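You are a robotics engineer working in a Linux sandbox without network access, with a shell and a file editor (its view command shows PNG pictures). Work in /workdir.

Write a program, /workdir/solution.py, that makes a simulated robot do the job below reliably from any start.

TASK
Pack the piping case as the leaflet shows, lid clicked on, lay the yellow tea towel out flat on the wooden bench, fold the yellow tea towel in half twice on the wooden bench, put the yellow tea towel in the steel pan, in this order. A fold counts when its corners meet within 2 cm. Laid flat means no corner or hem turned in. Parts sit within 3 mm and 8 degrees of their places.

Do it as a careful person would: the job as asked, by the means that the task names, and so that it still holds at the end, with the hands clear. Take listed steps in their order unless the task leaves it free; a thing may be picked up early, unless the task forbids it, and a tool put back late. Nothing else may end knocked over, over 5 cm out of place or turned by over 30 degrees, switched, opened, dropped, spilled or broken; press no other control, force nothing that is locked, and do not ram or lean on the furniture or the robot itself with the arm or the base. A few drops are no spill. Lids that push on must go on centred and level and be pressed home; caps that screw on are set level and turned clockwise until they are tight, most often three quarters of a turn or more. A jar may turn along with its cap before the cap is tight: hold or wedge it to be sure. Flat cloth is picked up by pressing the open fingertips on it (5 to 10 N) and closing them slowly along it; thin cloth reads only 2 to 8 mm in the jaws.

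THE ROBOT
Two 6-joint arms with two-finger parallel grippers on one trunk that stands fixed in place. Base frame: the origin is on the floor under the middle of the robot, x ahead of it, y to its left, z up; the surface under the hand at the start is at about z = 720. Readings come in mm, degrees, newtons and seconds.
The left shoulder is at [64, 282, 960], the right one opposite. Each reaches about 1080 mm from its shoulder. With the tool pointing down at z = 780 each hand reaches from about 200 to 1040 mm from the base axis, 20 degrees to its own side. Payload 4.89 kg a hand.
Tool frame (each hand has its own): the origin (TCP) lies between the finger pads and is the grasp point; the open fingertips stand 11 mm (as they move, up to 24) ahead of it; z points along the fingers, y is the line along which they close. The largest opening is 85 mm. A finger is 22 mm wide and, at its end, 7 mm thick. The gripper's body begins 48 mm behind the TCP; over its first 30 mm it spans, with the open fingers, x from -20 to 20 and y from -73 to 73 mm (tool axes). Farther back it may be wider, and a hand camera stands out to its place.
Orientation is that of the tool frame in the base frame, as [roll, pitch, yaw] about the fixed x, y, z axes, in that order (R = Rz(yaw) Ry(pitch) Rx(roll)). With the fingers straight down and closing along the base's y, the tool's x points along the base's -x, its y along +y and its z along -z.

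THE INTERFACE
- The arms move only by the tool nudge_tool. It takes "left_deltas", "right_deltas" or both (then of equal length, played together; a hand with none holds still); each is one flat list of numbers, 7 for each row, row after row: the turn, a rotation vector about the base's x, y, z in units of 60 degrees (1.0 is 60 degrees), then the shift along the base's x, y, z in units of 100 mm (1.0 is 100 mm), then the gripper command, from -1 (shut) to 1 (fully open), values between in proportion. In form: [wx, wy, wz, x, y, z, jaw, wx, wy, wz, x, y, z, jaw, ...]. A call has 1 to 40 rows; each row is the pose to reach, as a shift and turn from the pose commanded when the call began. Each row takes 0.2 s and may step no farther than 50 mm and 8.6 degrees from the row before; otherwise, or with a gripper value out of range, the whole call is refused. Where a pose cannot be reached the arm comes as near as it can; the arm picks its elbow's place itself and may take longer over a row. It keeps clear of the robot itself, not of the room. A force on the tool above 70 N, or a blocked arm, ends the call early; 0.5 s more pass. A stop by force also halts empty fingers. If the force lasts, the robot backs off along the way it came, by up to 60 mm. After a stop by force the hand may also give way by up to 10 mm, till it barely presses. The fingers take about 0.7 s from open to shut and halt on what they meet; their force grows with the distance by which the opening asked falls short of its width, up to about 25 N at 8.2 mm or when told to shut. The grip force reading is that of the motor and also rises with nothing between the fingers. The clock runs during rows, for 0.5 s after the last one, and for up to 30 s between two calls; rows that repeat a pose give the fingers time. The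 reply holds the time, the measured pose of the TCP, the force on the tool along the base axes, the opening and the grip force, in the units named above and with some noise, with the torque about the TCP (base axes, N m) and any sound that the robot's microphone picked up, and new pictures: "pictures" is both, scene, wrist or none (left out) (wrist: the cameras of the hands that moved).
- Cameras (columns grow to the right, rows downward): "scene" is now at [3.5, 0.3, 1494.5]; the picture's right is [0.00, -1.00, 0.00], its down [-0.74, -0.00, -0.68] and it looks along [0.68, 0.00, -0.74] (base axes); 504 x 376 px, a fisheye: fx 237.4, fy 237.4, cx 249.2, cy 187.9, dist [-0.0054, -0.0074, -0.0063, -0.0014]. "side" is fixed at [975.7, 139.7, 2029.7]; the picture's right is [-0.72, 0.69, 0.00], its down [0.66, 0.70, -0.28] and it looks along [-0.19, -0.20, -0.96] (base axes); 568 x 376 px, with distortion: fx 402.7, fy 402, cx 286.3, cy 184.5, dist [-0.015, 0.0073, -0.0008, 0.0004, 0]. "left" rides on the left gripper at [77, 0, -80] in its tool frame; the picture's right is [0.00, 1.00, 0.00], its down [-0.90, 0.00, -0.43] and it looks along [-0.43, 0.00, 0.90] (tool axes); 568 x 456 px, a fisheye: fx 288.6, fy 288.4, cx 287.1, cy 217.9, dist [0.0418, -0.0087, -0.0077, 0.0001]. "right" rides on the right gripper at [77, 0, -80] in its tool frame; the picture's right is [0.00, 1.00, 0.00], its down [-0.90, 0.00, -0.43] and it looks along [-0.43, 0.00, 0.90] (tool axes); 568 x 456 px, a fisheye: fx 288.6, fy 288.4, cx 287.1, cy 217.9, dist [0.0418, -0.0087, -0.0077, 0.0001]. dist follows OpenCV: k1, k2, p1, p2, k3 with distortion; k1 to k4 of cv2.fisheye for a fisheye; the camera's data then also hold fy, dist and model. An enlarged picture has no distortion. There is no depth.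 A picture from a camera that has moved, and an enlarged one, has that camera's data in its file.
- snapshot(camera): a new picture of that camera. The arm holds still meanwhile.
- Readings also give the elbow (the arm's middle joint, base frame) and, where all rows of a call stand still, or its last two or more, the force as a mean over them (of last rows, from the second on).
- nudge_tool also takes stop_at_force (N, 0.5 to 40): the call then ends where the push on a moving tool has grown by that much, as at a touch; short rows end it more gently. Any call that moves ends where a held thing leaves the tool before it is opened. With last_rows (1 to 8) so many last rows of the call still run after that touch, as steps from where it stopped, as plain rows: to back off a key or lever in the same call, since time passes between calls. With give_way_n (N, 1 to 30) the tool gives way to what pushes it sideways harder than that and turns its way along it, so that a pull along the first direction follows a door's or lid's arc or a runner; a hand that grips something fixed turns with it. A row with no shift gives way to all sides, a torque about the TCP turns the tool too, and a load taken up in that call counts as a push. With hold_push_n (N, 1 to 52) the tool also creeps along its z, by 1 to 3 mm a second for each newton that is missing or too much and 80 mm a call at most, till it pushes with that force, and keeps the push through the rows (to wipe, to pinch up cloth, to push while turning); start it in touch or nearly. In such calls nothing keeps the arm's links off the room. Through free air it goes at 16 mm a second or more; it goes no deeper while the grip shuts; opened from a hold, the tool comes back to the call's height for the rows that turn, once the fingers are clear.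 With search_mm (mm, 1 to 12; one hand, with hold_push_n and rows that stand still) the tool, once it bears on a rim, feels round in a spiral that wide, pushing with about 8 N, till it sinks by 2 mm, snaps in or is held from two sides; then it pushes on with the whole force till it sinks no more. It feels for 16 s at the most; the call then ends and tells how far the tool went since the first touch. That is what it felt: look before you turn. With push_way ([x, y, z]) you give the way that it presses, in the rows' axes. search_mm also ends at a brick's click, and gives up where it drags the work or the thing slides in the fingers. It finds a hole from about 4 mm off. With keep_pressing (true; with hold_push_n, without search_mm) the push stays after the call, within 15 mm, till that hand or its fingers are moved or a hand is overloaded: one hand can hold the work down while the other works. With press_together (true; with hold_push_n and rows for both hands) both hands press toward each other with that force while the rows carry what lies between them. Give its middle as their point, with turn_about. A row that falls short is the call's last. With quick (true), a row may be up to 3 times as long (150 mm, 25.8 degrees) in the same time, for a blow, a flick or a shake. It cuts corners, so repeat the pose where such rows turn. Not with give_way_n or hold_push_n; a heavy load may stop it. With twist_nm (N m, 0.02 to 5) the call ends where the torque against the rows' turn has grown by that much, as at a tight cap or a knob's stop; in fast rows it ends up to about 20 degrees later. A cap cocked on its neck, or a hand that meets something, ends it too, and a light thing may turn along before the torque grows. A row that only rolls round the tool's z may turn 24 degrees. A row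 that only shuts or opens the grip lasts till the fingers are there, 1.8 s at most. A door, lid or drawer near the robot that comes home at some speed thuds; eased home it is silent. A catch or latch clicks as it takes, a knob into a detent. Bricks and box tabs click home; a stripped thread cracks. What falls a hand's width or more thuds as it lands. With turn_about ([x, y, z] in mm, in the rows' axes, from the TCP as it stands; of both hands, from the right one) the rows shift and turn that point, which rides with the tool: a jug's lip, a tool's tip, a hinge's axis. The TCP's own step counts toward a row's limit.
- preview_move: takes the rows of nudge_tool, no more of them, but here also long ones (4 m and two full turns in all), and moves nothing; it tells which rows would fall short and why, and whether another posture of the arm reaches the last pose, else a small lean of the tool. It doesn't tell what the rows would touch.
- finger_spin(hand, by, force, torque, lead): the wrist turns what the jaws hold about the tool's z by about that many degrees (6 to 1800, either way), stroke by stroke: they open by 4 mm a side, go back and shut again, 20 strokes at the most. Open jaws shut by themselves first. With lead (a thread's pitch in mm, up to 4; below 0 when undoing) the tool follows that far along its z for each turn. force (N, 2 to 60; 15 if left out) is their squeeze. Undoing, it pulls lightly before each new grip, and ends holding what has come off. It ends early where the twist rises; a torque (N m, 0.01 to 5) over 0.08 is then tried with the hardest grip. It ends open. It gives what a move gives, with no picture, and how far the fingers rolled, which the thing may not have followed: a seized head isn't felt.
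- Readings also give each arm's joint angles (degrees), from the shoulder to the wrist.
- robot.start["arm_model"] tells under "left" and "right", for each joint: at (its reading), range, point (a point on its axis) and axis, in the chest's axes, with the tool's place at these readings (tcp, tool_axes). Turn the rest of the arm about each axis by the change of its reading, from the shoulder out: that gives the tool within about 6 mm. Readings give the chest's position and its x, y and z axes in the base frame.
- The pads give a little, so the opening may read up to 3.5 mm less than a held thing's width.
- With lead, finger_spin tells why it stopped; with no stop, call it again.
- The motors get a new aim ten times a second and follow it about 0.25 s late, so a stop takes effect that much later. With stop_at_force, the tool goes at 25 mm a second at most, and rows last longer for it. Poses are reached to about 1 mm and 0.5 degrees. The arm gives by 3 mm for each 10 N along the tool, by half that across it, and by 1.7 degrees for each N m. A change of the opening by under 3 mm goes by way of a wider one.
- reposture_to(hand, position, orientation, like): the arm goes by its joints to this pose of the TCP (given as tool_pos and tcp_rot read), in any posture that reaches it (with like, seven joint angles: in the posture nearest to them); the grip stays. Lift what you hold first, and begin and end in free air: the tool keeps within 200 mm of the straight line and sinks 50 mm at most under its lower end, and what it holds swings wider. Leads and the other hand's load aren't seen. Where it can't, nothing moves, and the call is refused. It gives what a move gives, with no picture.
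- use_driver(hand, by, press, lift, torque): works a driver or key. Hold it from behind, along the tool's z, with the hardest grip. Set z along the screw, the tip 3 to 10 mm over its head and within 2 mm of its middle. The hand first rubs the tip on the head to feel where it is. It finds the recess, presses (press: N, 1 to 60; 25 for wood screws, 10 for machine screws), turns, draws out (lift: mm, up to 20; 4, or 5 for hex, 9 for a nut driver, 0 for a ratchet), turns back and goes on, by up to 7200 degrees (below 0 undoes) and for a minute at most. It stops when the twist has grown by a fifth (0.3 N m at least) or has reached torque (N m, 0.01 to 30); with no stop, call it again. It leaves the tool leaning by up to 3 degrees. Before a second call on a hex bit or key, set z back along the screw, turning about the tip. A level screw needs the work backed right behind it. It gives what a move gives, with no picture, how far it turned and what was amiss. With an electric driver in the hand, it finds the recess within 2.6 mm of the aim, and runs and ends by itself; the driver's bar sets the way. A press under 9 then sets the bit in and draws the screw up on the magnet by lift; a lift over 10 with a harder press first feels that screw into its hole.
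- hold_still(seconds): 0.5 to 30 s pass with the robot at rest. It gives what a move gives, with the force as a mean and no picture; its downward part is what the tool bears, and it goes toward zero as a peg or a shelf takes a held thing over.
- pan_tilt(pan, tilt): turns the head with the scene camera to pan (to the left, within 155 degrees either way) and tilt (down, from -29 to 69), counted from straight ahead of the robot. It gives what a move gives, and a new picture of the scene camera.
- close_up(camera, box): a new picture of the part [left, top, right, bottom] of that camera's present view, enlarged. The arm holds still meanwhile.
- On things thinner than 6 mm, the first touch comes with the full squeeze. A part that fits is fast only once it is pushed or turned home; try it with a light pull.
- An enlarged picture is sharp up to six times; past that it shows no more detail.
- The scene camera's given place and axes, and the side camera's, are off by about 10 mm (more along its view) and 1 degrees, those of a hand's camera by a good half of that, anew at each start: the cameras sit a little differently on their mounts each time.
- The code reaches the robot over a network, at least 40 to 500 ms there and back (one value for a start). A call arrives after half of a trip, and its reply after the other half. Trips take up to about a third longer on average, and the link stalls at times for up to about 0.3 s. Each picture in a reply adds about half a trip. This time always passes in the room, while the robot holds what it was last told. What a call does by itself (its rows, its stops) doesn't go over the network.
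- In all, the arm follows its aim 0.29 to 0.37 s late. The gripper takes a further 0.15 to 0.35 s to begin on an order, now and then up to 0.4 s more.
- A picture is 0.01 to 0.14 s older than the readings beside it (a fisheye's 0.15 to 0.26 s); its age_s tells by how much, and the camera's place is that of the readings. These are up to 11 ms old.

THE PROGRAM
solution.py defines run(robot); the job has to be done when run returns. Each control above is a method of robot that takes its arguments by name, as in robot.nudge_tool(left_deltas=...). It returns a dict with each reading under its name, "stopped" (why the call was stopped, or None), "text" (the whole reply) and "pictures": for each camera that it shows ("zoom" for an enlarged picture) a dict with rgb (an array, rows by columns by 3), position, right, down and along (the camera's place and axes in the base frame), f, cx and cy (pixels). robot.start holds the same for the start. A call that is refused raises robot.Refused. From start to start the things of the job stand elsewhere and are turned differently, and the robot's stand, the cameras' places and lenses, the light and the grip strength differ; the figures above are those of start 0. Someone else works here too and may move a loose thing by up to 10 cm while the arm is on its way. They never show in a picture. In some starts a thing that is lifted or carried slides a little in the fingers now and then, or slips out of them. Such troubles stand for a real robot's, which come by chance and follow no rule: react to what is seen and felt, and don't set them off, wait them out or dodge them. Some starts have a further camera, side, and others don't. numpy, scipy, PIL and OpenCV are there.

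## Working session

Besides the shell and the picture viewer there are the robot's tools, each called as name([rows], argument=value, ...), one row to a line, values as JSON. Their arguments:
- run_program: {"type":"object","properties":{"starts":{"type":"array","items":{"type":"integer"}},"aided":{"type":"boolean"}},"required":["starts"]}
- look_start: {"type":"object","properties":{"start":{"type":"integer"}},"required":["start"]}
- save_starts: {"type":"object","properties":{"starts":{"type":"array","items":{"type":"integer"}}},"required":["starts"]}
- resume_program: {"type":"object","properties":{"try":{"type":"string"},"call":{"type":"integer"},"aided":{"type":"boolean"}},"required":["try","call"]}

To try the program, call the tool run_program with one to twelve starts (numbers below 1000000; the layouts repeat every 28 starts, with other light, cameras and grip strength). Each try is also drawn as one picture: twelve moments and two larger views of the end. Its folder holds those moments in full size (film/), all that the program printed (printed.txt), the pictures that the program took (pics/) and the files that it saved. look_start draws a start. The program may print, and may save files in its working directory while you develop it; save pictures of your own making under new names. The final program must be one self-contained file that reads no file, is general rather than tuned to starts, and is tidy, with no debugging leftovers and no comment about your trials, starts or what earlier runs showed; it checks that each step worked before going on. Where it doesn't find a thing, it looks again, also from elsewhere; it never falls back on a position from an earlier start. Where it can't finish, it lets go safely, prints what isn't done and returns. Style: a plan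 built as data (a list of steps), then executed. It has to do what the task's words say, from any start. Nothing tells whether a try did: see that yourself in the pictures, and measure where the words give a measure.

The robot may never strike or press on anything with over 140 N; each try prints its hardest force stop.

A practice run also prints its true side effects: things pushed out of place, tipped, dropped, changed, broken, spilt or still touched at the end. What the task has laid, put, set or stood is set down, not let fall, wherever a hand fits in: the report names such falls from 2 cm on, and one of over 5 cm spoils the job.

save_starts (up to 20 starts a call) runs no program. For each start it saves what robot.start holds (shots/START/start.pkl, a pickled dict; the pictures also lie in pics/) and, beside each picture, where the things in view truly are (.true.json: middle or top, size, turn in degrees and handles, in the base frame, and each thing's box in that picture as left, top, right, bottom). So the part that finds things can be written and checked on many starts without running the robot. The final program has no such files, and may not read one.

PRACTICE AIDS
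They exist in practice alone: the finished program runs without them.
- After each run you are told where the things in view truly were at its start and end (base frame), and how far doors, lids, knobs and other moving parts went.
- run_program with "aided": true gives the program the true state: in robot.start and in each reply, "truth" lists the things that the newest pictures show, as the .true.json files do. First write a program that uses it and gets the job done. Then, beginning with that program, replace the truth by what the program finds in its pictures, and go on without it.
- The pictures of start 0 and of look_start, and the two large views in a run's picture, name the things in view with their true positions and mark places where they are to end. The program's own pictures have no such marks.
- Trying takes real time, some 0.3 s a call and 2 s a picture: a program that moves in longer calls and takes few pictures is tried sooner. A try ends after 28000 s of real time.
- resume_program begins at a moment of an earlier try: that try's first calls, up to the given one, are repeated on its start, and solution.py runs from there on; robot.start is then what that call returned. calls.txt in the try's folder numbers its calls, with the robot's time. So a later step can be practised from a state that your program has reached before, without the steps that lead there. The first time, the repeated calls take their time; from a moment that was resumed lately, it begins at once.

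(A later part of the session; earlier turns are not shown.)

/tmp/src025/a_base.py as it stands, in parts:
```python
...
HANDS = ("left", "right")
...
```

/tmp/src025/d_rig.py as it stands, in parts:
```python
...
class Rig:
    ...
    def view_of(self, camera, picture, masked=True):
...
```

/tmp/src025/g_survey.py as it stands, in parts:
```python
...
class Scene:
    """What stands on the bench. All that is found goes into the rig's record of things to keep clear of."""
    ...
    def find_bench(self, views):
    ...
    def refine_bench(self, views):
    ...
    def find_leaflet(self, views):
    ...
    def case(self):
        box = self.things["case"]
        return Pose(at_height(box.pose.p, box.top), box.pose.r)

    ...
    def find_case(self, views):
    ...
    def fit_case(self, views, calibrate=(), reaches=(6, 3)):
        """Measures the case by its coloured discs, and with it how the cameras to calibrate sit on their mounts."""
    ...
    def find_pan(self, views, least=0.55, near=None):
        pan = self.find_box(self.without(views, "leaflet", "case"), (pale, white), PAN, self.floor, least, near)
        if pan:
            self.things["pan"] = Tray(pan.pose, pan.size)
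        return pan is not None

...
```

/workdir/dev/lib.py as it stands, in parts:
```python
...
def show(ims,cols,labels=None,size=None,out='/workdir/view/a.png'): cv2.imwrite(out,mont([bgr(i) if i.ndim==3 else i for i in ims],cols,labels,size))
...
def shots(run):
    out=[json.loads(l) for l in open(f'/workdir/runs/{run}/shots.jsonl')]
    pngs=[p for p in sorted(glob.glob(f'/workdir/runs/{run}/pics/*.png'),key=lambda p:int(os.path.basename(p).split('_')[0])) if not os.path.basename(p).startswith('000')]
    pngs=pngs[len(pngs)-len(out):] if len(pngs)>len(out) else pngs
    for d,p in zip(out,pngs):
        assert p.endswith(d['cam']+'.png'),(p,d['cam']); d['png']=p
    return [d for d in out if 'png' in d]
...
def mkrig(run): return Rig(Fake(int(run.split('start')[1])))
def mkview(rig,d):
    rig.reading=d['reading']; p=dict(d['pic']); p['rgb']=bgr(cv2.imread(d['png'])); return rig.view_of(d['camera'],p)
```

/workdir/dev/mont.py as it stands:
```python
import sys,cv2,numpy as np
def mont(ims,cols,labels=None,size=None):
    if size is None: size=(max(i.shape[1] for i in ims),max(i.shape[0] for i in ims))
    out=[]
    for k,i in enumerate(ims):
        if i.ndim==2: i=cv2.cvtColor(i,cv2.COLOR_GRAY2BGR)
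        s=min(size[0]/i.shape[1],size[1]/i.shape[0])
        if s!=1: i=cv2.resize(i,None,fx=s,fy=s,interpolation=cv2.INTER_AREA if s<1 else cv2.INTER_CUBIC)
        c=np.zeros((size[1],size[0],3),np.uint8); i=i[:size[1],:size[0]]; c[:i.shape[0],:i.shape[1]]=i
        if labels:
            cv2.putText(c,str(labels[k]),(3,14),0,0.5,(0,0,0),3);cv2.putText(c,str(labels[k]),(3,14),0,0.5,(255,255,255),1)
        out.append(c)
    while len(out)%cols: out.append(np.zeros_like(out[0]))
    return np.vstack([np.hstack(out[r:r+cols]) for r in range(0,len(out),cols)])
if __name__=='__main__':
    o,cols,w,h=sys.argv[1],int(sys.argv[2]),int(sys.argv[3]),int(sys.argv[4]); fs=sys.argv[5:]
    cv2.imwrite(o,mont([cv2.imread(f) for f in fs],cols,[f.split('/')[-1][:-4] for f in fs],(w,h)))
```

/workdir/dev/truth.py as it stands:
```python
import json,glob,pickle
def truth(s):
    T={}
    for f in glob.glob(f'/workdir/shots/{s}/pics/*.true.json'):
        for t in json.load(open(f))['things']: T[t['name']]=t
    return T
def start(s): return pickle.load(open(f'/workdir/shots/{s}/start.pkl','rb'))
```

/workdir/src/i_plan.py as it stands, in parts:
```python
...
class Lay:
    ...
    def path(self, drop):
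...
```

```bash
cd /workdir; cat src/f_fit.py | sed -n 1,149p; cat src/e_cam.py; grep -v "nudge\|snaps" runs/026_start131/log.txt | cut -c1-200 | head
```

```text
# ---------------------------------------------------------------- finding shapes in pictures

def wood(view):
    return ramp(abs(view.hue - 31), 14, 10) * ramp(abs(view.saturation - 0.52), 0.34, 0.26) * ramp(view.brightness, 0.3, 0.45)


def pale(view):
    return ramp(view.saturation, 0.26, 0.18) * ramp(view.brightness, 0.5, 0.65)


def white(view):
    return ramp(view.saturation, 0.13, 0.07) * ramp(view.brightness, 0.5, 0.65)


def dark_grey(view):
    return ramp(view.saturation, 0.36, 0.26) * ramp(view.brightness, 0.75, 0.6)


def colourless(view):
    return ramp(view.saturation, 0.28, 0.18)


def merged(views, sheet, measure):
    """A measure of the pictures on the sheet, as their mean by how steeply each looks; and where any of them sees."""
    points, total, weights = sheet.points(), np.zeros(sheet.shape), np.full(sheet.shape, 1e-9)
    for view in views:
        values, seen = view.flatten(sheet, measure(view).astype(np.float32))
        away = view.pose.p - points
        weight = seen * away[..., 2] ** 2 / np.sum(away ** 2, -1) ** 2 * 1e5
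        total, weights = total + values * weight, weights + weight
    return (total / weights).astype(np.float32), weights > 1e-6


def patch(length, width, at=(0.0, 0.0)):
    return lambda x, y: (abs(x - at[0]) <= length / 2) & (abs(y - at[1]) <= width / 2)


def border(length, width, thickness):
    return lambda x, y: patch(length + 2 * thickness, width + 2 * thickness)(x, y) & ~patch(length, width)(x, y)


def match_stencil(views, area, measure, layers, radius, yaws, allowed=None):
    """Where on the area a shape fits best, as (x, y, yaw) and a score that is 1 for a perfect fit.

    Each layer holds a height, the part of the shape in which the measure is high, and the part in which it is low.
    """
    maps = []
    for z, _, _ in layers:
        values, seen = merged(views, Sheet(Pose(at_height(area.frame.p, z), area.frame.r), area.size, area.scale), measure)
        maps.append(((values - 0.5) * seen).astype(np.float32))
    steps = np.arange(-int(radius / area.scale), int(radius / area.scale) + 1) * area.scale
    offsets = np.dstack(np.meshgrid(steps, steps)) @ area.frame.r[:2, :2].T
    possible = True if allowed is None else allowed(area.points())
    best = (-np.inf, None)
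    for yaw in yaws:
        x, y = np.moveaxis(offsets @ turn(UP, yaw)[:2, :2], -1, 0)
        score = 0.0
        for image, (_, high, low) in zip(maps, layers):
            high, low = high(x, y), low(x, y)
            kernel = (high / high.sum() - low / low.sum()).astype(np.float32)
            score = score + cv2.filter2D(image, -1, kernel, borderType=cv2.BORDER_CONSTANT) / len(layers)
        row, column = np.unravel_index(np.argmax(np.where(possible, score, -1)), area.shape)
        if score[row, column] > best[0]:
            best = (float(score[row, column]), np.array([*area.to_base([column, row])[:2], yaw]))
    return best[1], best[0]


class Rim:
    """Evenly spaced points on the outline that a convex solid has in a view, cast on the solid's middle level."""

    def __init__(self, view, corners, spacing):
        self.view, self.z = view, float(corners[:, 2].mean())
        self.height = view.pose.p[2] - self.z
        cast = view.cast(corners, self.z)
        hull = cv2.convexHull(cast[:, :2].astype(np.float32), returnPoints=False)[:, 0]
        sides = cast[np.roll(hull, -1)] - cast[hull]
        lengths = np.maximum(np.linalg.norm(sides, axis=1), 1e-9)
        marks = np.concatenate([[0], np.cumsum(lengths)])
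        count = int(np.clip(marks[-1] / spacing, 8, 600))
        side, self.share = np.divmod(np.interp((np.arange(count) + 0.5) / count * marks[-1], marks, range(len(marks))), 1)
        side = side.astype(int)
        self.first, self.second = hull[side], np.roll(hull, -1)[side]
        self.normals = np.cross(sides[side] / lengths[side, None], UP)
        self.points = self.placed(corners)

    def placed(self, corners):
        cast = self.view.cast(corners, self.z)
        return cast[self.first] + (cast[self.second] - cast[self.first]) * self.share[:, None]

    def find_edges(self, reach, image):
        """Looks across the outline for the sharpest step in colour, or the sharpest fall of a measure."""
        view = self.view
        grain = dist(view.pose.p, self.points.mean(0)) / view.focal[0]
        reach, step = max(reach, 2 * grain), max(grain / 2, reach / 25)
        offsets = np.arange(-int(reach / step) - 3, int(reach / step) + 4) * step
        pixels = view.project(self.points[:, None] + self.normals[:, None] * offsets[:, None])
        change = 3.8 * ndimage.gaussian_filter1d(view.sample(image, pixels), 1.5, axis=1, order=1, mode="nearest")
        change = np.linalg.norm(change, axis=2) if image.ndim == 3 else -0.4 * change
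        peak = np.argmax((change * (1 - 0.4 * (offsets / reach) ** 2))[:, 2:-2], 1) + 2
        before, at, after = (change[np.arange(len(peak)), peak + k] for k in (-1, 0, 1))
        shift = np.clip(0.5 * (after - before) / np.maximum(2 * at - before - after, 1e-6), -1, 1)
        self.pixels = view.project(self.points + self.normals * (offsets[peak] + shift * step)[:, None])
        self.seen = ~view.sample(view.hidden, pixels, nearest=True, outside=1).any(1)
        self.weights = self.seen * ramp(at, 0.03, 0.12)
        self.noise = 0.3 * grain + 0.05

    def misses(self, corners):
        apart = np.sum((self.view.on_level(self.pixels, self.z) - self.placed(corners)) * self.normals, 1)
        return apart * self.height / (self.view.pose.p[2] - self.z)


@dataclass
class Fit:
    values: np.ndarray
    agreement: float
    coverage: float


def plain_colours(view):
    return view.rgb / 255


def fit_outline(views, solids, guess, spread, reaches, spacing, image=plain_colours, tolerance=1.0):
    """Moves a model till its outline lies on the pictures' edges.

    `solids` makes the model's convex parts from its values, which start at `guess` and are known to about `spread`.
    The result tells the share of the visible outline that has an edge within `tolerance`, and the share in view.
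    """
    values, images = np.array(guess, float), [image(view).astype(np.float32) for view in views]
    if not views:
        return Fit(values, 0.0, 0.0)
    for reach in reaches:
        rims = [(k, Rim(view, corners, spacing), picture)
                for k, corners in enumerate(solids(values)) for view, picture in zip(views, images)]
        for _, rim, picture in rims:
            rim.find_edges(reach, picture)

        def residuals(trial):
            parts, found = solids(trial), []
            for k, rim, _ in rims:
                miss, soft = rim.misses(parts[k]), max(reach / 4, 2 * rim.noise)
                found.append(np.sign(miss) * np.sqrt(rim.weights * np.log1p((miss / soft) ** 2)) * soft / rim.noise)
            return np.concatenate(found + [3 * (trial - guess) / spread])

        values = least_squares(residuals, values, x_scale=spread, max_nfev=8, xtol=1e-4).x
    parts = solids(values)
    close = np.concatenate([(abs(rim.misses(parts[k])) < tolerance + rim.noise) * rim.weights for k, rim, _ in rims])
    seen = np.concatenate([rim.seen for _, rim, _ in rims])
    return Fit(values, float(close.sum() / max(seen.sum(), 1)), float(seen.mean()))
# ---------------------------------------------------------------- pictures

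@dataclass
class Sheet:
    """A level grid of pixels: columns along the frame's x, rows along its y."""

    frame: Pose
    size: tuple
    scale: float

    @staticmethod
    def around(centre, size, scale, yaw=0.0):
        return Sheet(Pose(np.array(centre, float), turn(UP, yaw)), size, scale)

    @property
    def shape(self):
        return int(self.size[1] / self.scale), int(self.size[0] / self.scale)

    def to_base(self, pixels):
        flat = (np.asarray(pixels, float) - (np.array(self.shape[::-1]) - 1) / 2) * self.scale
        return self.frame.p + flat @ self.frame.r[:, :2].T

    def to_pixels(self, points):
        flat = (np.asarray(points, float)[..., :2] - self.frame.p[:2]) @ self.frame.r[:2, :2]
        return flat / self.scale + (np.array(self.shape[::-1]) - 1) / 2

    def points(self):
        return self.to_base(np.dstack(np.meshgrid(np.arange(self.shape[1]), np.arange(self.shape[0]))))


class View:
    """A picture and its camera. `mount` is the camera's measured offset from where it is said to be."""

    def __init__(self, camera, picture, mount):
        self.camera = camera
        self.rgb = np.ascontiguousarray(picture["rgb"])
        axes = np.column_stack([picture["right"], picture["down"], picture["along"]])
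        self.given = Pose(np.array(picture["position"], float), Rotation.from_matrix(axes).as_matrix())
        self.focal = np.array([picture["f"], picture.get("fy", picture["f"])], float)
        self.centre = np.array([picture["cx"], picture["cy"]], float)
        self.fisheye = np.array(picture["dist"], float) if picture.get("model") == "fisheye" else None
        self.remount(mount)
        self.hidden = np.zeros(self.rgb.shape[:2], np.uint8)
        if self.fisheye is not None:
            rows, columns = np.indices(self.hidden.shape)
            self.hidden[np.hypot(columns - self.centre[0], rows - self.centre[1]) > 1.04 * self.focal[0]] = 1
        self.hue, self.saturation, value = cv2.split(cv2.cvtColor(self.rgb.astype(np.float32) / 255, cv2.COLOR_RGB2HSV))
        timber = (abs(self.hue - 31) < 9) & (abs(self.saturation - 0.48) < 0.2) & (value > 0.4)
        plenty = timber.mean() > 0.03
        self.brightness = value / (np.median(value[timber]) if plenty else 0.78)
        self.wood_saturation = np.percentile(self.saturation[timber], 80) if plenty else 0.6

    def remount(self, mount):
        self.pose = self.given.carrying(Pose(mount[:3], rotation(mount[3:])))

    def _bent(self, angle):
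        return angle * np.polyval([*self.fisheye[::-1], 1.0], angle ** 2)

    def project(self, points):
        local = self.pose.to_local(points)
        if self.fisheye is None:
            return local[..., :2] / np.maximum(local[..., 2:], 1e-3) * self.focal + self.centre
        aside = np.maximum(np.linalg.norm(local[..., :2], axis=-1, keepdims=True), 1e-9)
        angle = np.arctan2(aside, local[..., 2:])
        return local[..., :2] / aside * np.where(angle < 1.3, self._bent(angle), 2 * angle) * self.focal + self.centre

    def rays(self, pixels):
        flat = (np.asarray(pixels, float) - self.centre) / self.focal
        if self.fisheye is None:
            local = np.concatenate([flat, np.ones_like(flat[..., :1])], -1)
        else:
            aside = np.maximum(np.linalg.norm(flat, axis=-1, keepdims=True), 1e-9)
            angles = np.linspace(0, 1.3, 400)
            angle = np.interp(aside, self._bent(angles), angles)
            local = np.concatenate([flat / aside * np.sin(angle), np.cos(angle)], -1)
        return (local / np.linalg.norm(local, axis=-1, keepdims=True)) @ self.pose.r.T

    def on_level(self, pixels, z):
        rays = self.rays(pixels)
        return self.pose.p + rays * (z - self.pose.p[2]) / np.minimum(rays[..., 2:], -1e-3)

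    def cast(self, points, z):
        """Where the camera sees these points against the level z."""
        away = np.asarray(points, float) - self.pose.p
        return self.pose.p + away * (z - self.pose.p[2]) / np.minimum(away[..., 2:], -1e-3)

    def sample(self, image, pixels, nearest=False, outside=0):
        """The image's values at any array of pixel places."""
        pixels = np.asarray(pixels, np.float32)
        grid = pixels if pixels.ndim == 3 else pixels.reshape(-1, 1, 2)
        values = cv2.remap(image, grid, None, cv2.INTER_NEAREST if nearest else cv2.INTER_LINEAR,
                           borderMode=cv2.BORDER_CONSTANT, borderValue=outside)
        return values.reshape(pixels.shape[:-1] + image.shape[2:])

    def sees(self, points):
        return self.sample(self.hidden, self.project(points), nearest=True, outside=1) == 0

    def flatten(self, sheet, image=None):
        """The picture as it would lie on the sheet, and where on the sheet it sees anything."""
        pixels = self.project(sheet.points())
        seen = self.sample(self.hidden, pixels, nearest=True, outside=1) == 0
        return self.sample(self.rgb if image is None else image, pixels), seen

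    def box_around(self, points):
        """The square of pixels that holds these points, moved into the picture."""
        pixels = self.project(points)
        low, high, limit = pixels.min(0), pixels.max(0), np.array(self.rgb.shape[1::-1]) - 1
        side = min(max((high - low).max(), limit[0] / 6), limit.min())
        corner = np.clip((low + high - side) / 2, 0, limit - side)
        return [*corner, *(corner + side)]

    def hide(self, centres, radii):
        """Marks what lies behind these spheres as hidden."""
        ring = np.stack([np.cos(np.arange(12) * np.pi / 6), np.sin(np.arange(12) * np.pi / 6)], 1)
        for centre, radius in zip(centres, radii):
            away = centre - self.pose.p
            if np.linalg.norm(away) > max(1.5 * radius, 135) and unit(away) @ self.pose.r[:, 2] > 0.3:
                across = unit(np.cross(away, self.pose.r[:, 0]))
                self._hide_hull(centre + ring @ np.array([across, unit(np.cross(away, across))]) * (1.15 * radius + 4))

    def without(self, solids):
        """The same view with these convex solids, given by their corners, marked as hidden too."""
        view = copy.copy(self)
        view.hidden = self.hidden.copy()
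        for corners in solids:
            corners = corners[corners[:, 2] < self.pose.p[2] - 10]
            if len(corners) > 2:
                rim = Rim(self, corners, 8.0)
                cv2.fillPoly(view.hidden, [np.clip(self.project(rim.points), -3000, 3000).astype(np.int32)], 1)
        return view

    def hide_gripper(self, tool, opening, slack):
        """Marks what lies behind the camera's own gripper as hidden."""
        end, half = finger_reach(opening), opening / 2
        for side in (-1, 1):
            stations = [(12 + slack, half - slack, half + 8 + slack, end + slack),
                        (12 + slack, half - slack, half + 17 + slack, end - 36),
                        (20 + slack, 0.6 * half - slack, 38 + 0.9 * half, end - 62), (23, 0, 64 + 0.4 * half, -75)]
            for pair in zip(stations, stations[1:]):
                self._hide_hull(tool.to_base([(x * s, y * side, z) for x, inner, outer, z in pair
                                              for s in (-1, 1) for y in (inner, outer)]))
        self._hide_hull(tool.to_base([(x, y, z) for x in (-22, 22) for y in (-34, 34) for z in (-48, -75)]))

    def _hide_hull(self, points):
        pixels = np.clip(self.project(points), -3000, 3000).astype(np.int32)
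        cv2.fillConvexPoly(self.hidden, cv2.convexHull(pixels), 1)


def camera_pose(target, distance, yaw, slant=0.0, aim=14.0):
    """The tool pose from which its camera sees `target` that far away, `slant` degrees off straight down
    toward `yaw`, and `aim` degrees above the picture's middle, well clear of the fingers."""
    axes = pointing_down(yaw, slant + aim - 25.5)
    sight = heading(yaw) * math.sin(math.radians(slant)) - UP * math.cos(math.radians(slant))
    return Pose(np.asarray(target, float) - sight * distance - axes @ [77.0, 0.0, -80.0], axes)
===== find the things of the job
  box (215.0, 275.0, 40.0) 0.81 pale
  box (215.0, 275.0, 40.0) 0.79 pale
  box (215.0, 275.0, 40.0) 0.77 pale
FAILED Failed('the case, its lid, the leaflet, the towel and the pan were not all found')
```

```bash
cd /workdir; cat > /tmp/s131.py <<'E'
exec(open('/workdir/dev/lib.py').read())
def log(*a): print(*a)
np.set_printoptions(suppress=True,linewidth=200,precision=2)
r='026_start131'; S=shots(r); rig=mkrig(r); sc=Scene(rig); st=start(131%28)
print(len(S),[(d['n'],d['cam']) for d in S][:14])
sc.find_bench([rig.view_of(c,st['pictures'][c]) for c in('scene','left','right')])
V=[mkview(rig,d) for d in S[:6]]
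sc.refine_bench(V); print(sc.find_case(V),sc.find_pan(V),sc.find_leaflet(V)); print(sc.case.p,sc.things['case'].yaw,S[6]['truth'].get('piping case'))
C=[mkview(rig,d) for d in S[6:12]]
print(sc.find_case(C),sc.case.p,sc.things['case'].yaw)
f=sc.fit_case(C,HANDS,(17,12,8,5)); print(f.values,f.agreement,f.coverage)
show([v.rgb for v in C],3)
E
python /tmp/s131.py
```

```text
36 [(4, 'right'), (6, 'right'), (8, 'right'), (10, 'right'), (13, 'left'), (15, 'left'), (17, 'left'), (19, 'left'), (21, 'left'), (24, 'right'), (26, 'right'), (28, 'right'), (30, 'right'), (32, 'right')]
  box (215.0, 275.0, 40.0) 0.81 pale
True True True
[580.13 251.99 733.  ] -87.99999999999999 {'name': 'piping case', 'centre': [588.0, 245.0, 736.0], 'size': [200.0, 112.0, 32.0], 'yaw': -90.0, 'tilt': 0, 'foot_top_z': [720.0, 752.0]}
False [580.13 251.99 733.  ] -87.99999999999999
[588.29 244.95 -90.17  -7.38   6.    -1.14  -0.62  -0.35  -0.01   0.     6.88  -0.95  -0.11  -0.28   0.23] 0.9906208556375385 1.0
```

View /workdir/view/a.png

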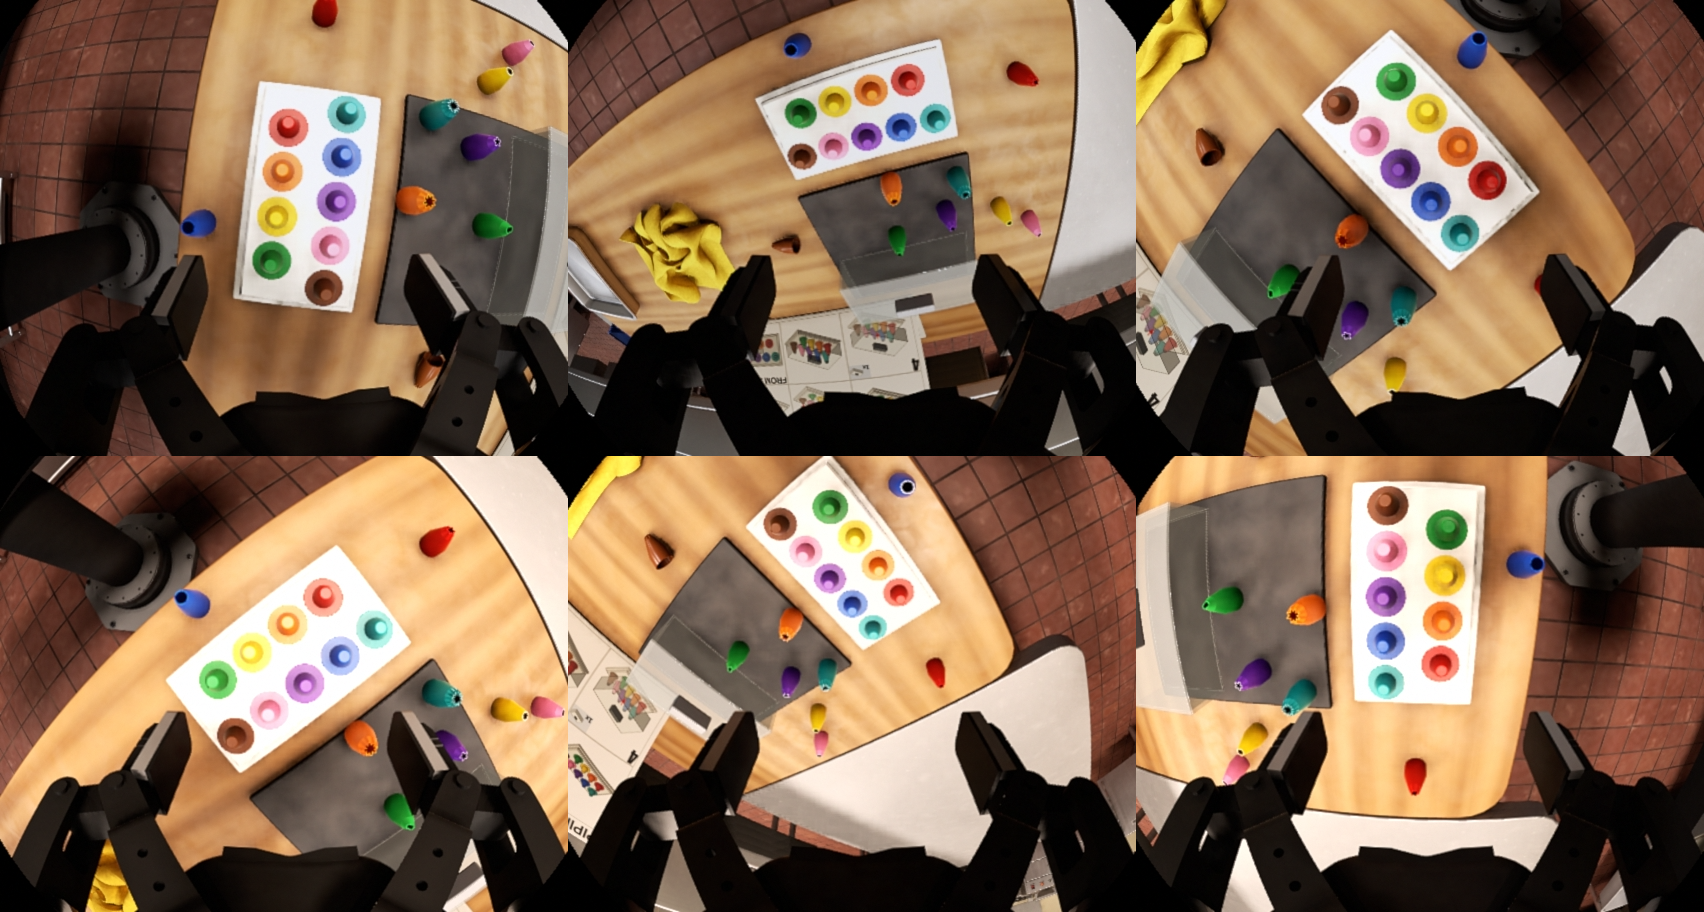

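```bash
cd /workdir; cat > /tmp/s131b.py <<'E'
exec(open('/workdir/dev/lib.py').read())
def log(*a): pass
np.set_printoptions(suppress=True,linewidth=200,precision=2)
oms=match_stencil
def match_stencil(*a,**k):
    r=oms(*a,**k); global LAST; LAST=r; return r
for r in sorted(glob.glob('/workdir/runs/02[46]_start*')):
    r=os.path.basename(r); n=int(r.split('start')[1]); S=shots(r); rig=mkrig(r); sc=Scene(rig); st=start(n%28)
    sc.find_bench([rig.view_of(c,st['pictures'][c]) for c in('scene','left','right')])
    V=[mkview(rig,d) for d in S[:6]]
    sc.refine_bench(V); sc.find_case(V); a=LAST[1]
    C=[mkview(rig,d) for d in S[6:12]]
    sc.find_case(C); b=LAST[1]; sc.find_case(C[:3]); c=LAST[1]; sc.find_case(C[3:]); d=LAST[1]
    print(r,np.round([a,b,c,d],2),flush=True)
E
timeout 500 python /tmp/s131b.py
```

```text
024_start56 [0.81 0.55 0.51 0.62]
024_start57 [0.76 0.63 0.68 0.6 ]
024_start59 [0.84 0.71 0.77 0.66]
024_start60 [0.76 0.69 0.66 0.75]
024_start61 [0.84 0.72 0.84 0.66]
024_start62 [0.75 0.62 0.69 0.7 ]
024_start64 [0.86 0.73 0.79 0.69]
024_start65 [0.74 0.56 0.73 0.84]
024_start66 [0.76 0.75 0.85 0.65]
024_start68 [0.68 0.7  0.62 0.8 ]
024_start69 [0.68 0.44 0.63 0.44]
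024_start71 [0.86 0.67 0.75 0.7 ]
026_start112 [0.81 0.73 0.76 0.73]
026_start113 [0.78 0.63 0.58 0.74]
026_start115 [0.67 0.63 0.58 0.76]
026_start117 [0.66 0.6  0.67 0.61]
026_start118 [0.77 0.75 0.82 0.71]
026_start121 [0.81 0.68 0.76 0.85]
026_start122 [0.88 0.72 0.74 0.72]
026_start124 [0.8  0.68 0.66 0.72]
026_start125 [0.83 0.73 0.66 0.84]
026_start128 [0.59 0.47 0.56 0.44]
026_start131 [0.8  0.39 0.34 0.59]
026_start136 [0.59 0.54 0.69 0.44]
```

```bash
cd /workdir; ls -d runs/027* runs/028*; for d in runs/027* runs/028*; do echo $d; ls $d; head -3 $d/calls.txt; tail -3 $d/calls.txt; cat $d/printed.txt | head; done; cat dev/sum.py; grep -n "=====\|PINCH\|TRUTH\|FOLD\|PAN" runs/026_start122/log.txt | tail -22 | cut -c1-260
```

```text
runs/027_start122
runs/028_start113
runs/027_start122
calls.txt
film
film.png
printed.txt
solution.py
1 1.8 s nudge_tool
2 4.8 s nudge_tool
3 15.6 s hold_still
3 15.6 s hold_still
4 26.4 s hold_still
5 37.1 s hold_still
1755 1769
runs/028_start113
calls.txt
film
film.png
printed.txt
solution.py
1 1.8 s nudge_tool
2 4.8 s nudge_tool
3 15.4 s hold_still
3 15.4 s hold_still
4 25.9 s hold_still
5 36.5 s hold_still
1822 1838
"""python dev/sum.py RUN start... : short story of the towel part"""
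import sys,re
r=sys.argv[1]
for s in sys.argv[2:]:
    L=open(f'/workdir/runs/{r}_start{s}/log.txt').read().split('\n')
    k=[i for i,l in enumerate(L) if 'lay the towel out flat' in l]
    print('####',s); out=['']; t=n=0; vary=''
    for l in L[k[0]:] if k else []:
        m=re.match(r'#(\d+) t(\d+)',l)
        if m:
            n=m[1]
            if int(m[2]): t=m[2]
            if 'stopped' in l and 'force on the tool changed' not in l and 'force on the tool change' not in l and 'the force on the to' not in l: out.append('!'+l[-100:])
            continue
        if l.startswith('TRUTH'):
            m=re.search(r'TRUTH (\w+) open (\S+) top (\d+).*13 (.*)',l); d=m[4].replace(',','')
            if m[1]=='watch': out.append(f'#{n} t{t} o{m[2]} z{m[3]} '+d)
            elif m[1]=='taut' and '-t' in r+s or m[1]=='taut': out[-1]+=f' #{n}'+d.rsplit(' ',2)[0]+']'
            continue
        if l.startswith('FLAT?'):
            m=re.search(r'needs (\[.*?\]) blunt (\S+) wavy (\d+) area (\S+) room (\S+)',l)
            if float(m[4])>0.8: out[-1]+=' F'+re.sub(r'[ .]+',' ',m[1])+f' w{m[3]} r{m[5]}'
            continue
        if l.startswith('VARY'): vary=l[5:].replace(' ',''); continue
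        if l.startswith('SCHEME'):
            m=re.search(r'SCHEME (\d+) (\{.*?\}) (\[.*?\]) (.*) \{(.*)',l); hem=re.search(r' (7|20)\.0 [23]\d\d',' '+m[4])
            out[-1]+='\n'*(len(out[-1].split('\n')[-1])>95)+' | S'+m[1]+' '+''.join(x[0] for x in re.findall(r'left|right',m[2]))+' '+re.sub(r'[ .]+',' ',m[3])+' '+m[4].replace('.0','')+(' '+vary if hem else ''); continue
        if l.startswith('  span'): out[-1]+=' sp'+l.split()[1]; continue
        if l.startswith('  PINCH'): out[-1]+=' p'+l.split()[3]; continue
        if l.startswith('NEXT'): out[-1]+=' N'+' '.join(f'({a},{b})' for a,b in re.findall(r'\], \S+ (\d+), (?:np.float\d+\()?([\d.]+)',l)); continue
        if l.startswith('FOLD?'): out[-1]+=' '+re.sub(r'[ .]+',' ',l.split(']')[0])+']'; continue
        if l.startswith(('CASE MOVED','  box','  plan','CORNERS','HEMS','  shift','ENDS','  SMOOTH','  tips')) or not l: continue
        out.append(l[:110].replace('===== ','== '))
    print('\n'.join(out[1:]))
341:  PINCH right 0 2.3 24.2 0
351:  PINCH left 0 2.5 24.1 0
354:TRUTH hanging open 0.17 top 1036.0 corners [[964, 152, 775], [552, 138, 750], [549, 124, 994], [950, 140, 1003]] d01,32,03,12,02,13 [413, 401, 229, 244, 470, 472]
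361:TRUTH taut open 0.1 top 1036.0 corners [[963, 145, 774], [551, 142, 750], [539, 133, 991], [957, 144, 1003]] d01,32,03,12,02,13 [413, 418, 229, 241, 476, 478]
367:TRUTH laid open 0.87 top 751.0 corners [[952, 82, 721], [538, 90, 722], [542, -183, 721], [949, -189, 721]] d01,32,03,12,02,13 [414, 407, 271, 273, 488, 497]
386:TRUTH watch open 1.0 top 725.0 corners [[952, 70, 721], [540, 79, 722], [536, -238, 722], [951, -245, 721]] d01,32,03,12,02,13 [412, 415, 315, 317, 518, 523]
388:===== fold the towel in half
399:  PINCH right 0 2.2 23.7 0
405:  PINCH left 0 2.6 23.5 0
410:TRUTH laid open 0.49 top 742.0 corners [[764, 97, 722], [761, 99, 721], [758, -220, 721], [763, -219, 723]] d01,32,03,12,02,13 [4, 5, 316, 319, 317, 318]
419:TRUTH watch open 0.51 top 734.0 corners [[764, 97, 722], [761, 99, 721], [758, -220, 721], [763, -219, 723]] d01,32,03,12,02,13 [4, 5, 316, 319, 317, 318]
420:FOLD? [212. 213. 318. 319.] [-1.5  6.5  7.1  2.9]
421:===== fold the towel in half again
433:  PINCH left 0 3.7 23.6 0
439:  PINCH right 0 4.6 22.7 0
444:TRUTH laid open 0.24 top 758.0 corners [[554, 47, 727], [549, 45, 725], [550, 46, 724], [555, 48, 721]] d01,32,03,12,02,13 [6, 6, 6, 2, 5, 8]
454:TRUTH watch open 0.27 top 736.0 corners [[554, 47, 727], [549, 45, 725], [550, 46, 724], [555, 48, 721]] d01,32,03,12,02,13 [6, 6, 6, 2, 5, 8]
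455:FOLD? [162. 167. 210. 213.] [3.8 3.8 4.9 7.7]
456:===== put the towel in the pan
470:  PINCH right 0 14.4 23.4 0
479:TRUTH watch open 0.25 top 771.0 corners [[920, -366, 725], [910, -357, 734], [909, -356, 725], [793, -409, 731]] d01,32,03,12,02,13 [16, 128, 134, 9, 15, 128]
480:PAN? [[-68.0, 121.0], [-124.0, -58.0], [74.0, -103.0], [87.0, 103.0]]
```

```bash
cd /workdir; cat src/a_base.py src/c_body.py | grep -v "^$" | head -230
```

```text
import contextlib
import copy
import functools
import itertools
import math
import time
from dataclasses import dataclass, field, replace
import cv2
import numpy as np
from scipy import ndimage
from scipy.optimize import least_squares, linear_sum_assignment
from scipy.spatial.distance import cdist
from scipy.spatial.transform import Rotation
HANDS = ("left", "right")
UP = np.array([0.0, 0.0, 1.0])
FULL_OPENING = 85.0
class Failed(Exception):
    """A step could not be done."""
# ---------------------------------------------------------------- geometry
def unit(v):
    v = np.asarray(v, float)
    return v / max(np.linalg.norm(v), 1e-9)
def dist(a, b):
    return float(np.linalg.norm(np.asarray(a, float) - np.asarray(b, float)))
def wrap(angle, period=360.0):
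    return (angle + period / 2) % period - period / 2
def ramp(x, zero, one):
    return np.clip((x - zero) / (one - zero), 0, 1)
def heading(angle):
    return np.array([math.cos(math.radians(angle)), math.sin(math.radians(angle)), 0.0])
def bearing(v):
    return math.degrees(math.atan2(v[1], v[0]))
def at_height(xy, z):
    return np.array([xy[0], xy[1], z], float)
def turn(axis, angle):
    return rotation(unit(axis) * angle)
def turn_between(r0, r1):
    """Rotation vector in degrees, in base axes, that takes r0 to r1."""
    return Rotation.from_matrix(r1 @ r0.T).as_rotvec(degrees=True)
def rotation(vector):
    return Rotation.from_rotvec(vector, degrees=True).as_matrix()
def tilt_of(axis):
    return math.degrees(math.acos(np.clip(axis[2], -1, 1)))
def pointing_down(yaw, lean=0.0):
    """Tool axes with the camera looking along `yaw`; a positive lean swings the fingers that way."""
    return turn(UP, yaw) @ turn([0, 1, 0], -lean) @ np.diag([-1.0, 1.0, -1.0])
def finger_reach(opening):
    """How far the fingertips stand ahead of the TCP."""
    return 24.0 - 13.2 * (max(opening - 12.0, 0.0) / 73.0) ** 2.2
@dataclass
class Pose:
    p: np.ndarray
    r: np.ndarray
    def shifted(self, by):
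        return Pose(self.p + np.asarray(by, float), self.r)
    def advanced(self, by):
        return Pose(self.p + self.r[:, 2] * by, self.r)
    def toward(self, other, share):
        return Pose(self.p + (other.p - self.p) * share, rotation(turn_between(self.r, other.r) * share) @ self.r)
    def carrying(self, inner):
        """The pose that `inner`, given in this frame, has in the base frame."""
        return Pose(self.to_base(inner.p), self.r @ inner.r)
    def inverse(self):
        return Pose(-self.p @ self.r, self.r.T)
    def to_base(self, points):
        return np.asarray(points, float) @ self.r.T + self.p
    def to_local(self, points):
        return (np.asarray(points, float) - self.p) @ self.r
def level_frame(point, yaw):
    return Pose(np.array(point, float), np.column_stack([heading(yaw), heading(yaw + 90), UP]))
def stacked(poses):
    return np.array([q.p for q in poses]), np.array([q.r for q in poses])
def line(start, goal, step=15.0):
    """Closely spaced poses after start, up to goal."""
    count = int(max(dist(start.p, goal.p) / step, np.linalg.norm(turn_between(start.r, goal.r)) / 5)) + 1
    return [start.toward(goal, (k + 1) / count) for k in range(count)]
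def other(hand):
    return HANDS[1 - HANDS.index(hand)]
def circle(radius, z=0.0, count=24):
    return np.array([at_height(heading(360 * k / count) * radius, z) for k in range(count)])
# ---------------------------------------------------------------- keeping clear of things
@dataclass
class Box:
    pose: Pose
    size: np.ndarray
    @staticmethod
    def standing(xy, yaw, size, floor):
        return Box(Pose(at_height(xy, floor + size[2] / 2), turn(UP, yaw)), np.array(size, float))
    @property
    def yaw(self):
        return bearing(self.pose.r[:, 0])
    @property
    def top(self):
        return self.pose.p[2] + self.size[2] / 2
    def distance(self, points):
        """Signed distance of points from the box."""
        beyond = np.abs(self.pose.to_local(points)) - self.size / 2
        return np.linalg.norm(np.maximum(beyond, 0), axis=-1) + np.minimum(beyond.max(-1), 0)
    def plan_distance(self, points):
        """Signed distance from the box's outline, seen from above."""
        beyond = np.abs((np.asarray(points)[..., :2] - self.pose.p[:2]) @ self.pose.r[:2, :2]) - self.size[:2] / 2
        return np.linalg.norm(np.maximum(beyond, 0), axis=-1) + np.minimum(beyond.max(-1), 0)
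    def corners(self, margin=0.0):
        signs = np.array([[x, y, z] for x in (-1, 1) for y in (-1, 1) for z in (-1, 1)])
        return self.pose.to_base(signs * (self.size / 2 + margin))
    def outline(self, z=None):
        signs = np.array([[1, 1, 1], [-1, 1, 1], [-1, -1, 1], [1, -1, 1]])
        corners = self.pose.to_base(signs * self.size / 2)
        if z is not None:
            corners[:, 2] = z
        return corners
class Tray(Box):
    """A box that is open at the top."""
    def distance(self, points):
        return np.maximum(super().distance(points), -self.plan_distance(points) - 10)
@dataclass
class Cone:
    """A round thing, straight up to its shoulder and tapering from there; the pose is that of its foot."""
    pose: Pose
    radius: float
    shoulder: float
    height: float
    nose: float
    @property
    def axis(self):
        return self.pose.r[:, 2]
    @property
    def middle(self):
        return self.pose.advanced(self.height / 2).p
    def distance(self, points):
        local = self.pose.to_local(points)
        aside, along = np.hypot(local[..., 0], local[..., 1]) - self.radius, local[..., 2]
        slope = math.atan2(self.radius - self.nose, self.height - self.shoulder)
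        aside = np.maximum(aside, aside * math.cos(slope) + (along - self.shoulder) * math.sin(slope))
        along = np.maximum(-along, along - self.height)
        return np.hypot(np.maximum(aside, 0), np.maximum(along, 0)) + np.minimum(np.maximum(aside, along), 0)
    def plan_distance(self, points):
        spread = self.radius + self.height / 4 * np.linalg.norm(self.axis[:2])
        return np.linalg.norm(np.asarray(points)[..., :2] - self.middle[:2], axis=-1) - spread
    def corners(self, margin=0.0):
        return self.pose.to_base(np.vstack([circle(self.radius + margin, -margin), circle(self.radius + margin, self.shoulder),
                                            circle(self.nose + margin, self.height + margin, 12)]))
def hand_spheres(opening):
    """The gripper and its camera as rows of x, y, z, radius in the tool frame."""
    end, half = finger_reach(opening), opening / 2
    finger = [(x, half + 3.5, end - 4.5, 4.5) for x in (-7, 0, 7)]
    finger += [(x, half + y, end - back, r) for x in (-6, 6) for y, back, r in ((5, 16, 5.5), (6, 29, 6.5))]
    finger += [(0, half + 9, end - 45, 12), (0, 22 + 0.8 * half, end - 62, 16), (0, 41 + 0.36 * half, -70, 20),
               (0, 14, -72, 23), (22, 18, -94, 24), (-22, 18, -94, 24)]
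    camera = [(80, 9, -88, 19), (80, -9, -88, 19), (52, 0, -104, 16)]
    stem = [(0, 0, -108, 38), (0, 0, -140, 39), (0, 0, -172, 40), (0, 0, -205, 42)]
    return np.array(finger + [(x, -y, z, r) for x, y, z, r in finger] + camera + stem, float)
def body_spheres(arm, poses, opening, load=()):
    """Centres (poses, spheres, 3) and radii of a whole arm; `load` holds spheres that ride with the tool."""
    p, r = stacked(poses)
    riding = np.vstack([hand_spheres(opening), np.reshape(load, (-1, 4))])
    centres, radii = [np.einsum("nij,sj->nsi", r, riding[:, :3]) + p[:, None]], [riding[:, 3]]
    places = arm.solve(p, r)[2]
    for first, last, shares, radius in ((0, 1, np.linspace(0, 1, 7), 66), (2, 3, np.linspace(0, 1, 9), 50),
                                        (3, 4, (0.4, 0.8, 1.15), 46), (4, 5, (0.5, 1.0, 1.2), 46)):
        for share in shares:
            centres.append(places[:, None, first] * (1 - share) + places[:, None, last] * share)
            radii.append([radius])
    return np.concatenate(centres, 1), np.concatenate(radii)
def gap_between(first, second):
    """For each pose, the least gap between two sets of spheres, leaving out the small ones."""
    (a, ra), (b, rb) = first, second
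    a, ra, b, rb = a[:, ra > 6], ra[ra > 6], b[:, rb > 6], rb[rb > 6]
    squares = np.sum(a * a, 2)[:, :, None] + np.sum(b * b, 2)[:, None] - 2 * a @ b.transpose(0, 2, 1)
    return (np.sqrt(np.maximum(squares, 0)) - ra[:, None] - rb).min((1, 2))
```

```bash
cd /workdir; sed -n 78p runs/020_start13/calls.txt; sed -n 293p runs/026_start122/calls.txt; grep -n "^#29[0-9] \|^#30[0-9] " runs/026_start122/log.txt | cut -c1-200; cat exp/f8.py; cat exp/e0lib.py | head -70; cat dev/build.py
```

```text
78 275.3 s nudge_tool
293 681.3 s snapshot
448:#290 t672 r1786 nudge  l5 [720.5, 22.3, 839.8] F[0.1, 0.1, -0.1] w22.3 g0.1 r5 [723.6, -139.0, 839.5] F[-0.2, 0.9, 0.4] w21.5 g0.1 
449:#291 t678 r1790 nudge  l20 [391.5, 591.6, 1131.3] F[-0.7, 0.1, 0.2] w22.3 g0.1 
450:#292 t681 r1793 nudge  r13 [668.8, -33.3, 1064.7] F[0.3, 0.6, 0.1] w85.1 g0.0 
451:#293 t0 r1795 snaps right  taken:
457:#294 t685 r1798 nudge  r12 [821.0, -379.2, 1051.9] F[-1.1, -1.0, -0.2] w85.1 g0.1 
458:#295 t0 r1800 snaps right  taken:
463:#296 t690 r1804 nudge  r15 [576.8, 26.5, 825.7] F[1.0, 0.0, -0.1] w64.2 g0.1 
464:#297 t0 r1806 snaps right  taken:
466:#298 t692 r1807 nudge  r5 [578.0, 27.2, 757.3] F[-0.9, -0.1, -0.5] w64.2 g0.1 
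467:#299 t694 r1812 nudge  r7 [578.3, 27.3, 740.2] F[-0.2, -0.8, 2.4] w64.2 g1.1 stopped in row 7 (right hand): the force on the tool changed
468:#300 t697 r1826 nudge  r11 [576.4, 6.2, 746.3] F[1.3, 3.0, 7.1] w15.5 g12.5 
469:#301 t699 r1832 nudge  r1 [576.2, 6.0, 746.2] F[1.0, 2.4, 8.1] w14.4 g23.4 
471:#302 t707 r1871 nudge  r39 [686.9, -482.3, 987.9] F[0.01, -0.3, -0.62] w12.3 g24.0 
472:#303 t712 r1899 nudge  r21 [873.0, -376.0, 759.3] F[0.2, 0.0, 0.8] w12.3 g23.8 
473:#304 t715 r1911 nudge  r4 [872.9, -376.1, 759.4] F[0.04, 0.05, 0.09] w46.4 g0.0 
474:#305 t717 r1918 nudge  r6 [872.4, -374.9, 839.1] F[0.9, -0.1, 0.2] w46.4 g0.1 
475:#306 t721 r1923 nudge  r17 [819.9, -416.3, 1067.9] F[0.1, 0.2, 1.5] w85.3 g0.0 
476:#307 t0 r1924 snaps right  taken:
481:#308 t726 r1929 nudge  r14 [388.8, -589.6, 1127.2] F[-0.2, 0.1, 0.2] w85.3 g0.0 
def run(robot):
    g=G(robot); g.setup(); H='right'; g.take(robot.snapshot(camera='right')); S=g.corners().mean(0); g.tw()
    n=np.array([0,-1.,0]); t=np.array([1.,0,0]); W=64
    A=at_height(S+t*30+n*(W-9),724)          # inner fingertip
    def K(w,dz=0):
        lean=min(math.degrees(math.atan(4.5/(w+7))),12); r=turn(np.cross(UP,n),-lean)@pointing_down(0); y=r[:,1]*np.sign(r[:,1]@n)
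        return Pose(A+UP*dz-y*w/2-r[:,2]*finger_reach(w),r)
    g.move({H:[(K(W,70),W),(K(W,14),W,2)]})
    g.move({H:[(K(W,-8),W)]},speed=3,stop_at_force=3,pictures='wrist'); d=g.pose(H).p[2]-K(W).p[2]; log('dz',d)
    # the push holder keeps the height; rows give only the sideways part
    def Kf(w): q=K(w); return Pose(at_height(q.p,g0),q.r)
    g0=g.pose(H).p[2]
    g.move({H:[(Kf(W),W,2)]+[(Kf(w),w) for w in np.linspace(W,36,6)[1:]]},hold_push_n=6,push_way=[0,0,-1],pictures='wrist'); g.tw()
    g0=g.pose(H).p[2]
    g.move({H:[(Kf(w),w) for w in np.linspace(36,12,5)[1:]]},hold_push_n=6,push_way=[0,0,-1])
    r=g.move({H:[(None,0,1)]},pictures='wrist'); g.tw()
    Q=g.pose(H); r=g.move({H:[(Q.shifted([0,0,35]),0)]},speed=10,pictures='wrist'); g.tw()
    b=unit(150*t+200*n); Q=Pose(Q.p,pointing_down(0))
    g.move({H:[(Q.shifted(b*x+UP*z),0) for x,z in [(40,110),(80,180),(90,255)]]},speed=20,settle=2,pictures='both'); g.tw()
    pan=np.array([787,-484,724.]); a=heading(14); l=heading(104); R=pointing_down(104); d=-unit(200*a+150*l); E=pan-a*100-l*75+a*35+l*30
    def pp(x,z): return Pose(E+d*x+UP*(z+24),R)
    g.move({H:[(pp(-205,260),0),(pp(-205,205),0)]},speed=20,settle=3,pictures='both'); g.tw()
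    g.move({H:[(pp(x,z),0) for x,z in [(-185,170),(-140,135),(-60,60),(-20,25),(0,12)]]},speed=18,pictures='both'); g.tw()
    g.move({H:[(None,40,1),(g.pose(H).shifted(d*5+UP*80),40)]},speed=20)
    g.move({H:[(Pose(pan+[-70,0,260],pointing_down(14,-12)),85)]},settle=1,pictures='wrist'); g.tw(); g.gaps('pan')

_LOG=[]
def log(*a):
    if not _LOG: _LOG.append(open('log.txt','a'))
    print(*a,file=_LOG[0],flush=True)

class R0:
    def __init__(s, robot):
        s.robot=robot; s.last=robot.start; s.jaw={h:(85. if robot.start[h+'_gripper_width']>8 else 0.) for h in HANDS}
        for h in HANDS:
            if s.jaw[h]: s.jaw[h]=robot.start[h+'_gripper_width']
        s.arm={h:Arm(h,robot.start) for h in HANDS}; s.t0=time.time(); s.truth={}; s.take(robot.start)
    def take(s,r):
        if 'left_tool_pos' in r: s.last=r
        tr=r.get('truth')
        if tr:
            for t in (tr['things'] if isinstance(tr,dict) else tr): s.truth[t['name']]=t
        return r
    def pose(s,h):
        return Pose(np.array(s.last[h+'_tool_pos']),Rotation.from_euler('xyz',s.last[h+'_tcp_rot'],degrees=True).as_matrix())
    def move(s,paths,speed=45,spin=8,settle=0,pictures='none',**kw):
        # paths: hand -> list of (Pose, jaw or None[, minrows])
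        cur={h:s.pose(h) for h in paths}; st=dict(cur); rows={h:[] for h in paths}
        for k in range(len(next(iter(paths.values())))):
            n=1
            for h in paths:
                w=paths[h][k]; P=w[0] or cur[h]
                n=max(n,math.ceil(dist(P.p,cur[h].p)/speed),math.ceil(np.linalg.norm(turn_between(cur[h].r,P.r))/spin),w[2] if len(w)>2 else 1)
            for h in paths:
                w=paths[h][k]; P=w[0] or cur[h]; j0=s.jaw[h]; j1=j0 if w[1] is None else w[1]
                for i in range(1,n+1): rows[h].append((cur[h].toward(P,i/n),j0+(j1-j0)*i/n))
                cur[h]=P; s.jaw[h]=j1
        for h in paths: rows[h]+=[rows[h][-1]]*settle
        N=len(next(iter(rows.values())))
        for a in range(0,N,40):
            args={}
            for h in paths:
                o=[]
                for P,j in rows[h][a:a+40]: o+=list(turn_between(st[h].r,P.r)/60)+list((P.p-st[h].p)/100)+[min(1,j/42.5-1)]
                args[h+'_deltas']=[float(x) for x in o]; st[h]=rows[h][min(a+40,N)-1][0]
            t=time.time(); ts=s.last['time']
            r=s.take(s.robot.nudge_tool(pictures=pictures if a+40>=N else 'none',**args,**kw))
            log(f"[{r['time']:.1f} +{r['time']-ts:.1f} real {time.time()-t:.1f}]",*[f"{h[0]} {r[h+'_tool_pos']} F{r.get(h+'_mean force',r[h+'_ft_force'])} w{r[h+'_gripper_width']} g{r[h+'_finger_force']}" for h in paths],(r['stopped'] or '')[:70],
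                  [k+':'+str(v) for k,v in r.items() if not k.startswith(('left_','right_','left joints','right joints','chest','head','stopped')) and k not in('text','pictures','time','stopped','truth')])
            if r['stopped']: break
            if 'out of reach' in r['text']: raise Failed('reach')
        return r
    def zoom(s,cam,box):
        r=s.take(s.robot.close_up(camera=cam,box=box)); s.tw(); return r
    def tw(s):
        t=s.truth.get('yellow tea towel')
        if t: log('   towel',t['own_corners'],t['lies_open'],t['top_z'])
    def corners(s): return np.array(s.truth['yellow tea towel']['own_corners'])
    def mid(s): return np.array(s.truth['yellow tea towel']['centre'])
    def pinch(s,H,p,yaw,w=36,f=6):
        D=pointing_down(yaw)
        s.move({H:[(Pose(at_height(p,860),D),w),(Pose(at_height(p,720+finger_reach(w)+12),D),w)]},pictures='none')
        s.move({H:[(Pose(at_height(p,720+finger_reach(w)-6),D),w)]},speed=3,stop_at_force=4)
        s.move({H:[(None,w,2),(None,0,6),(None,0,2)]},hold_push_n=f,pictures='none')
        s.move({H:[(s.pose(H).shifted([0,0,40]),0)]},speed=15,pictures='wrist')
    def top(s,H,c,z=1030):
        s.move({H:[(Pose(at_height([c[0]-50,c[1]],z),pointing_down(0,-10)),85)]},pictures='wrist',settle=1); s.tw()

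    def tool(s,H,p,yaw,leans=(0,10,20,30,40,50,60,70,80)):
        out=np.array(p)-s.arm[H].base; sg=1 if out@heading(yaw)>0 else -1
        for l in leans:
            P=Pose(np.array(p,float),pointing_down(yaw,l*sg))
            if s.arm[H].fits([P]).all(): return P
        raise Failed(f'no reach {H} {p} {yaw}')
    def tipat(s,H,p,yaw,w=0):
import sys,glob
fs=sys.argv[1:]
src=sorted(glob.glob('/workdir/src/*.py'))
if fs and fs[0]=='-b': src=src[:2]; fs=fs[1:]
txt='\n\n'.join(open(f).read().rstrip('\n')+'\n' for f in src+['/workdir/exp/'+f+'.py' for f in fs])
open('/workdir/solution.py','w').write(txt); compile(txt,'solution.py','exec'); print(len(txt.splitlines()),'lines')
```

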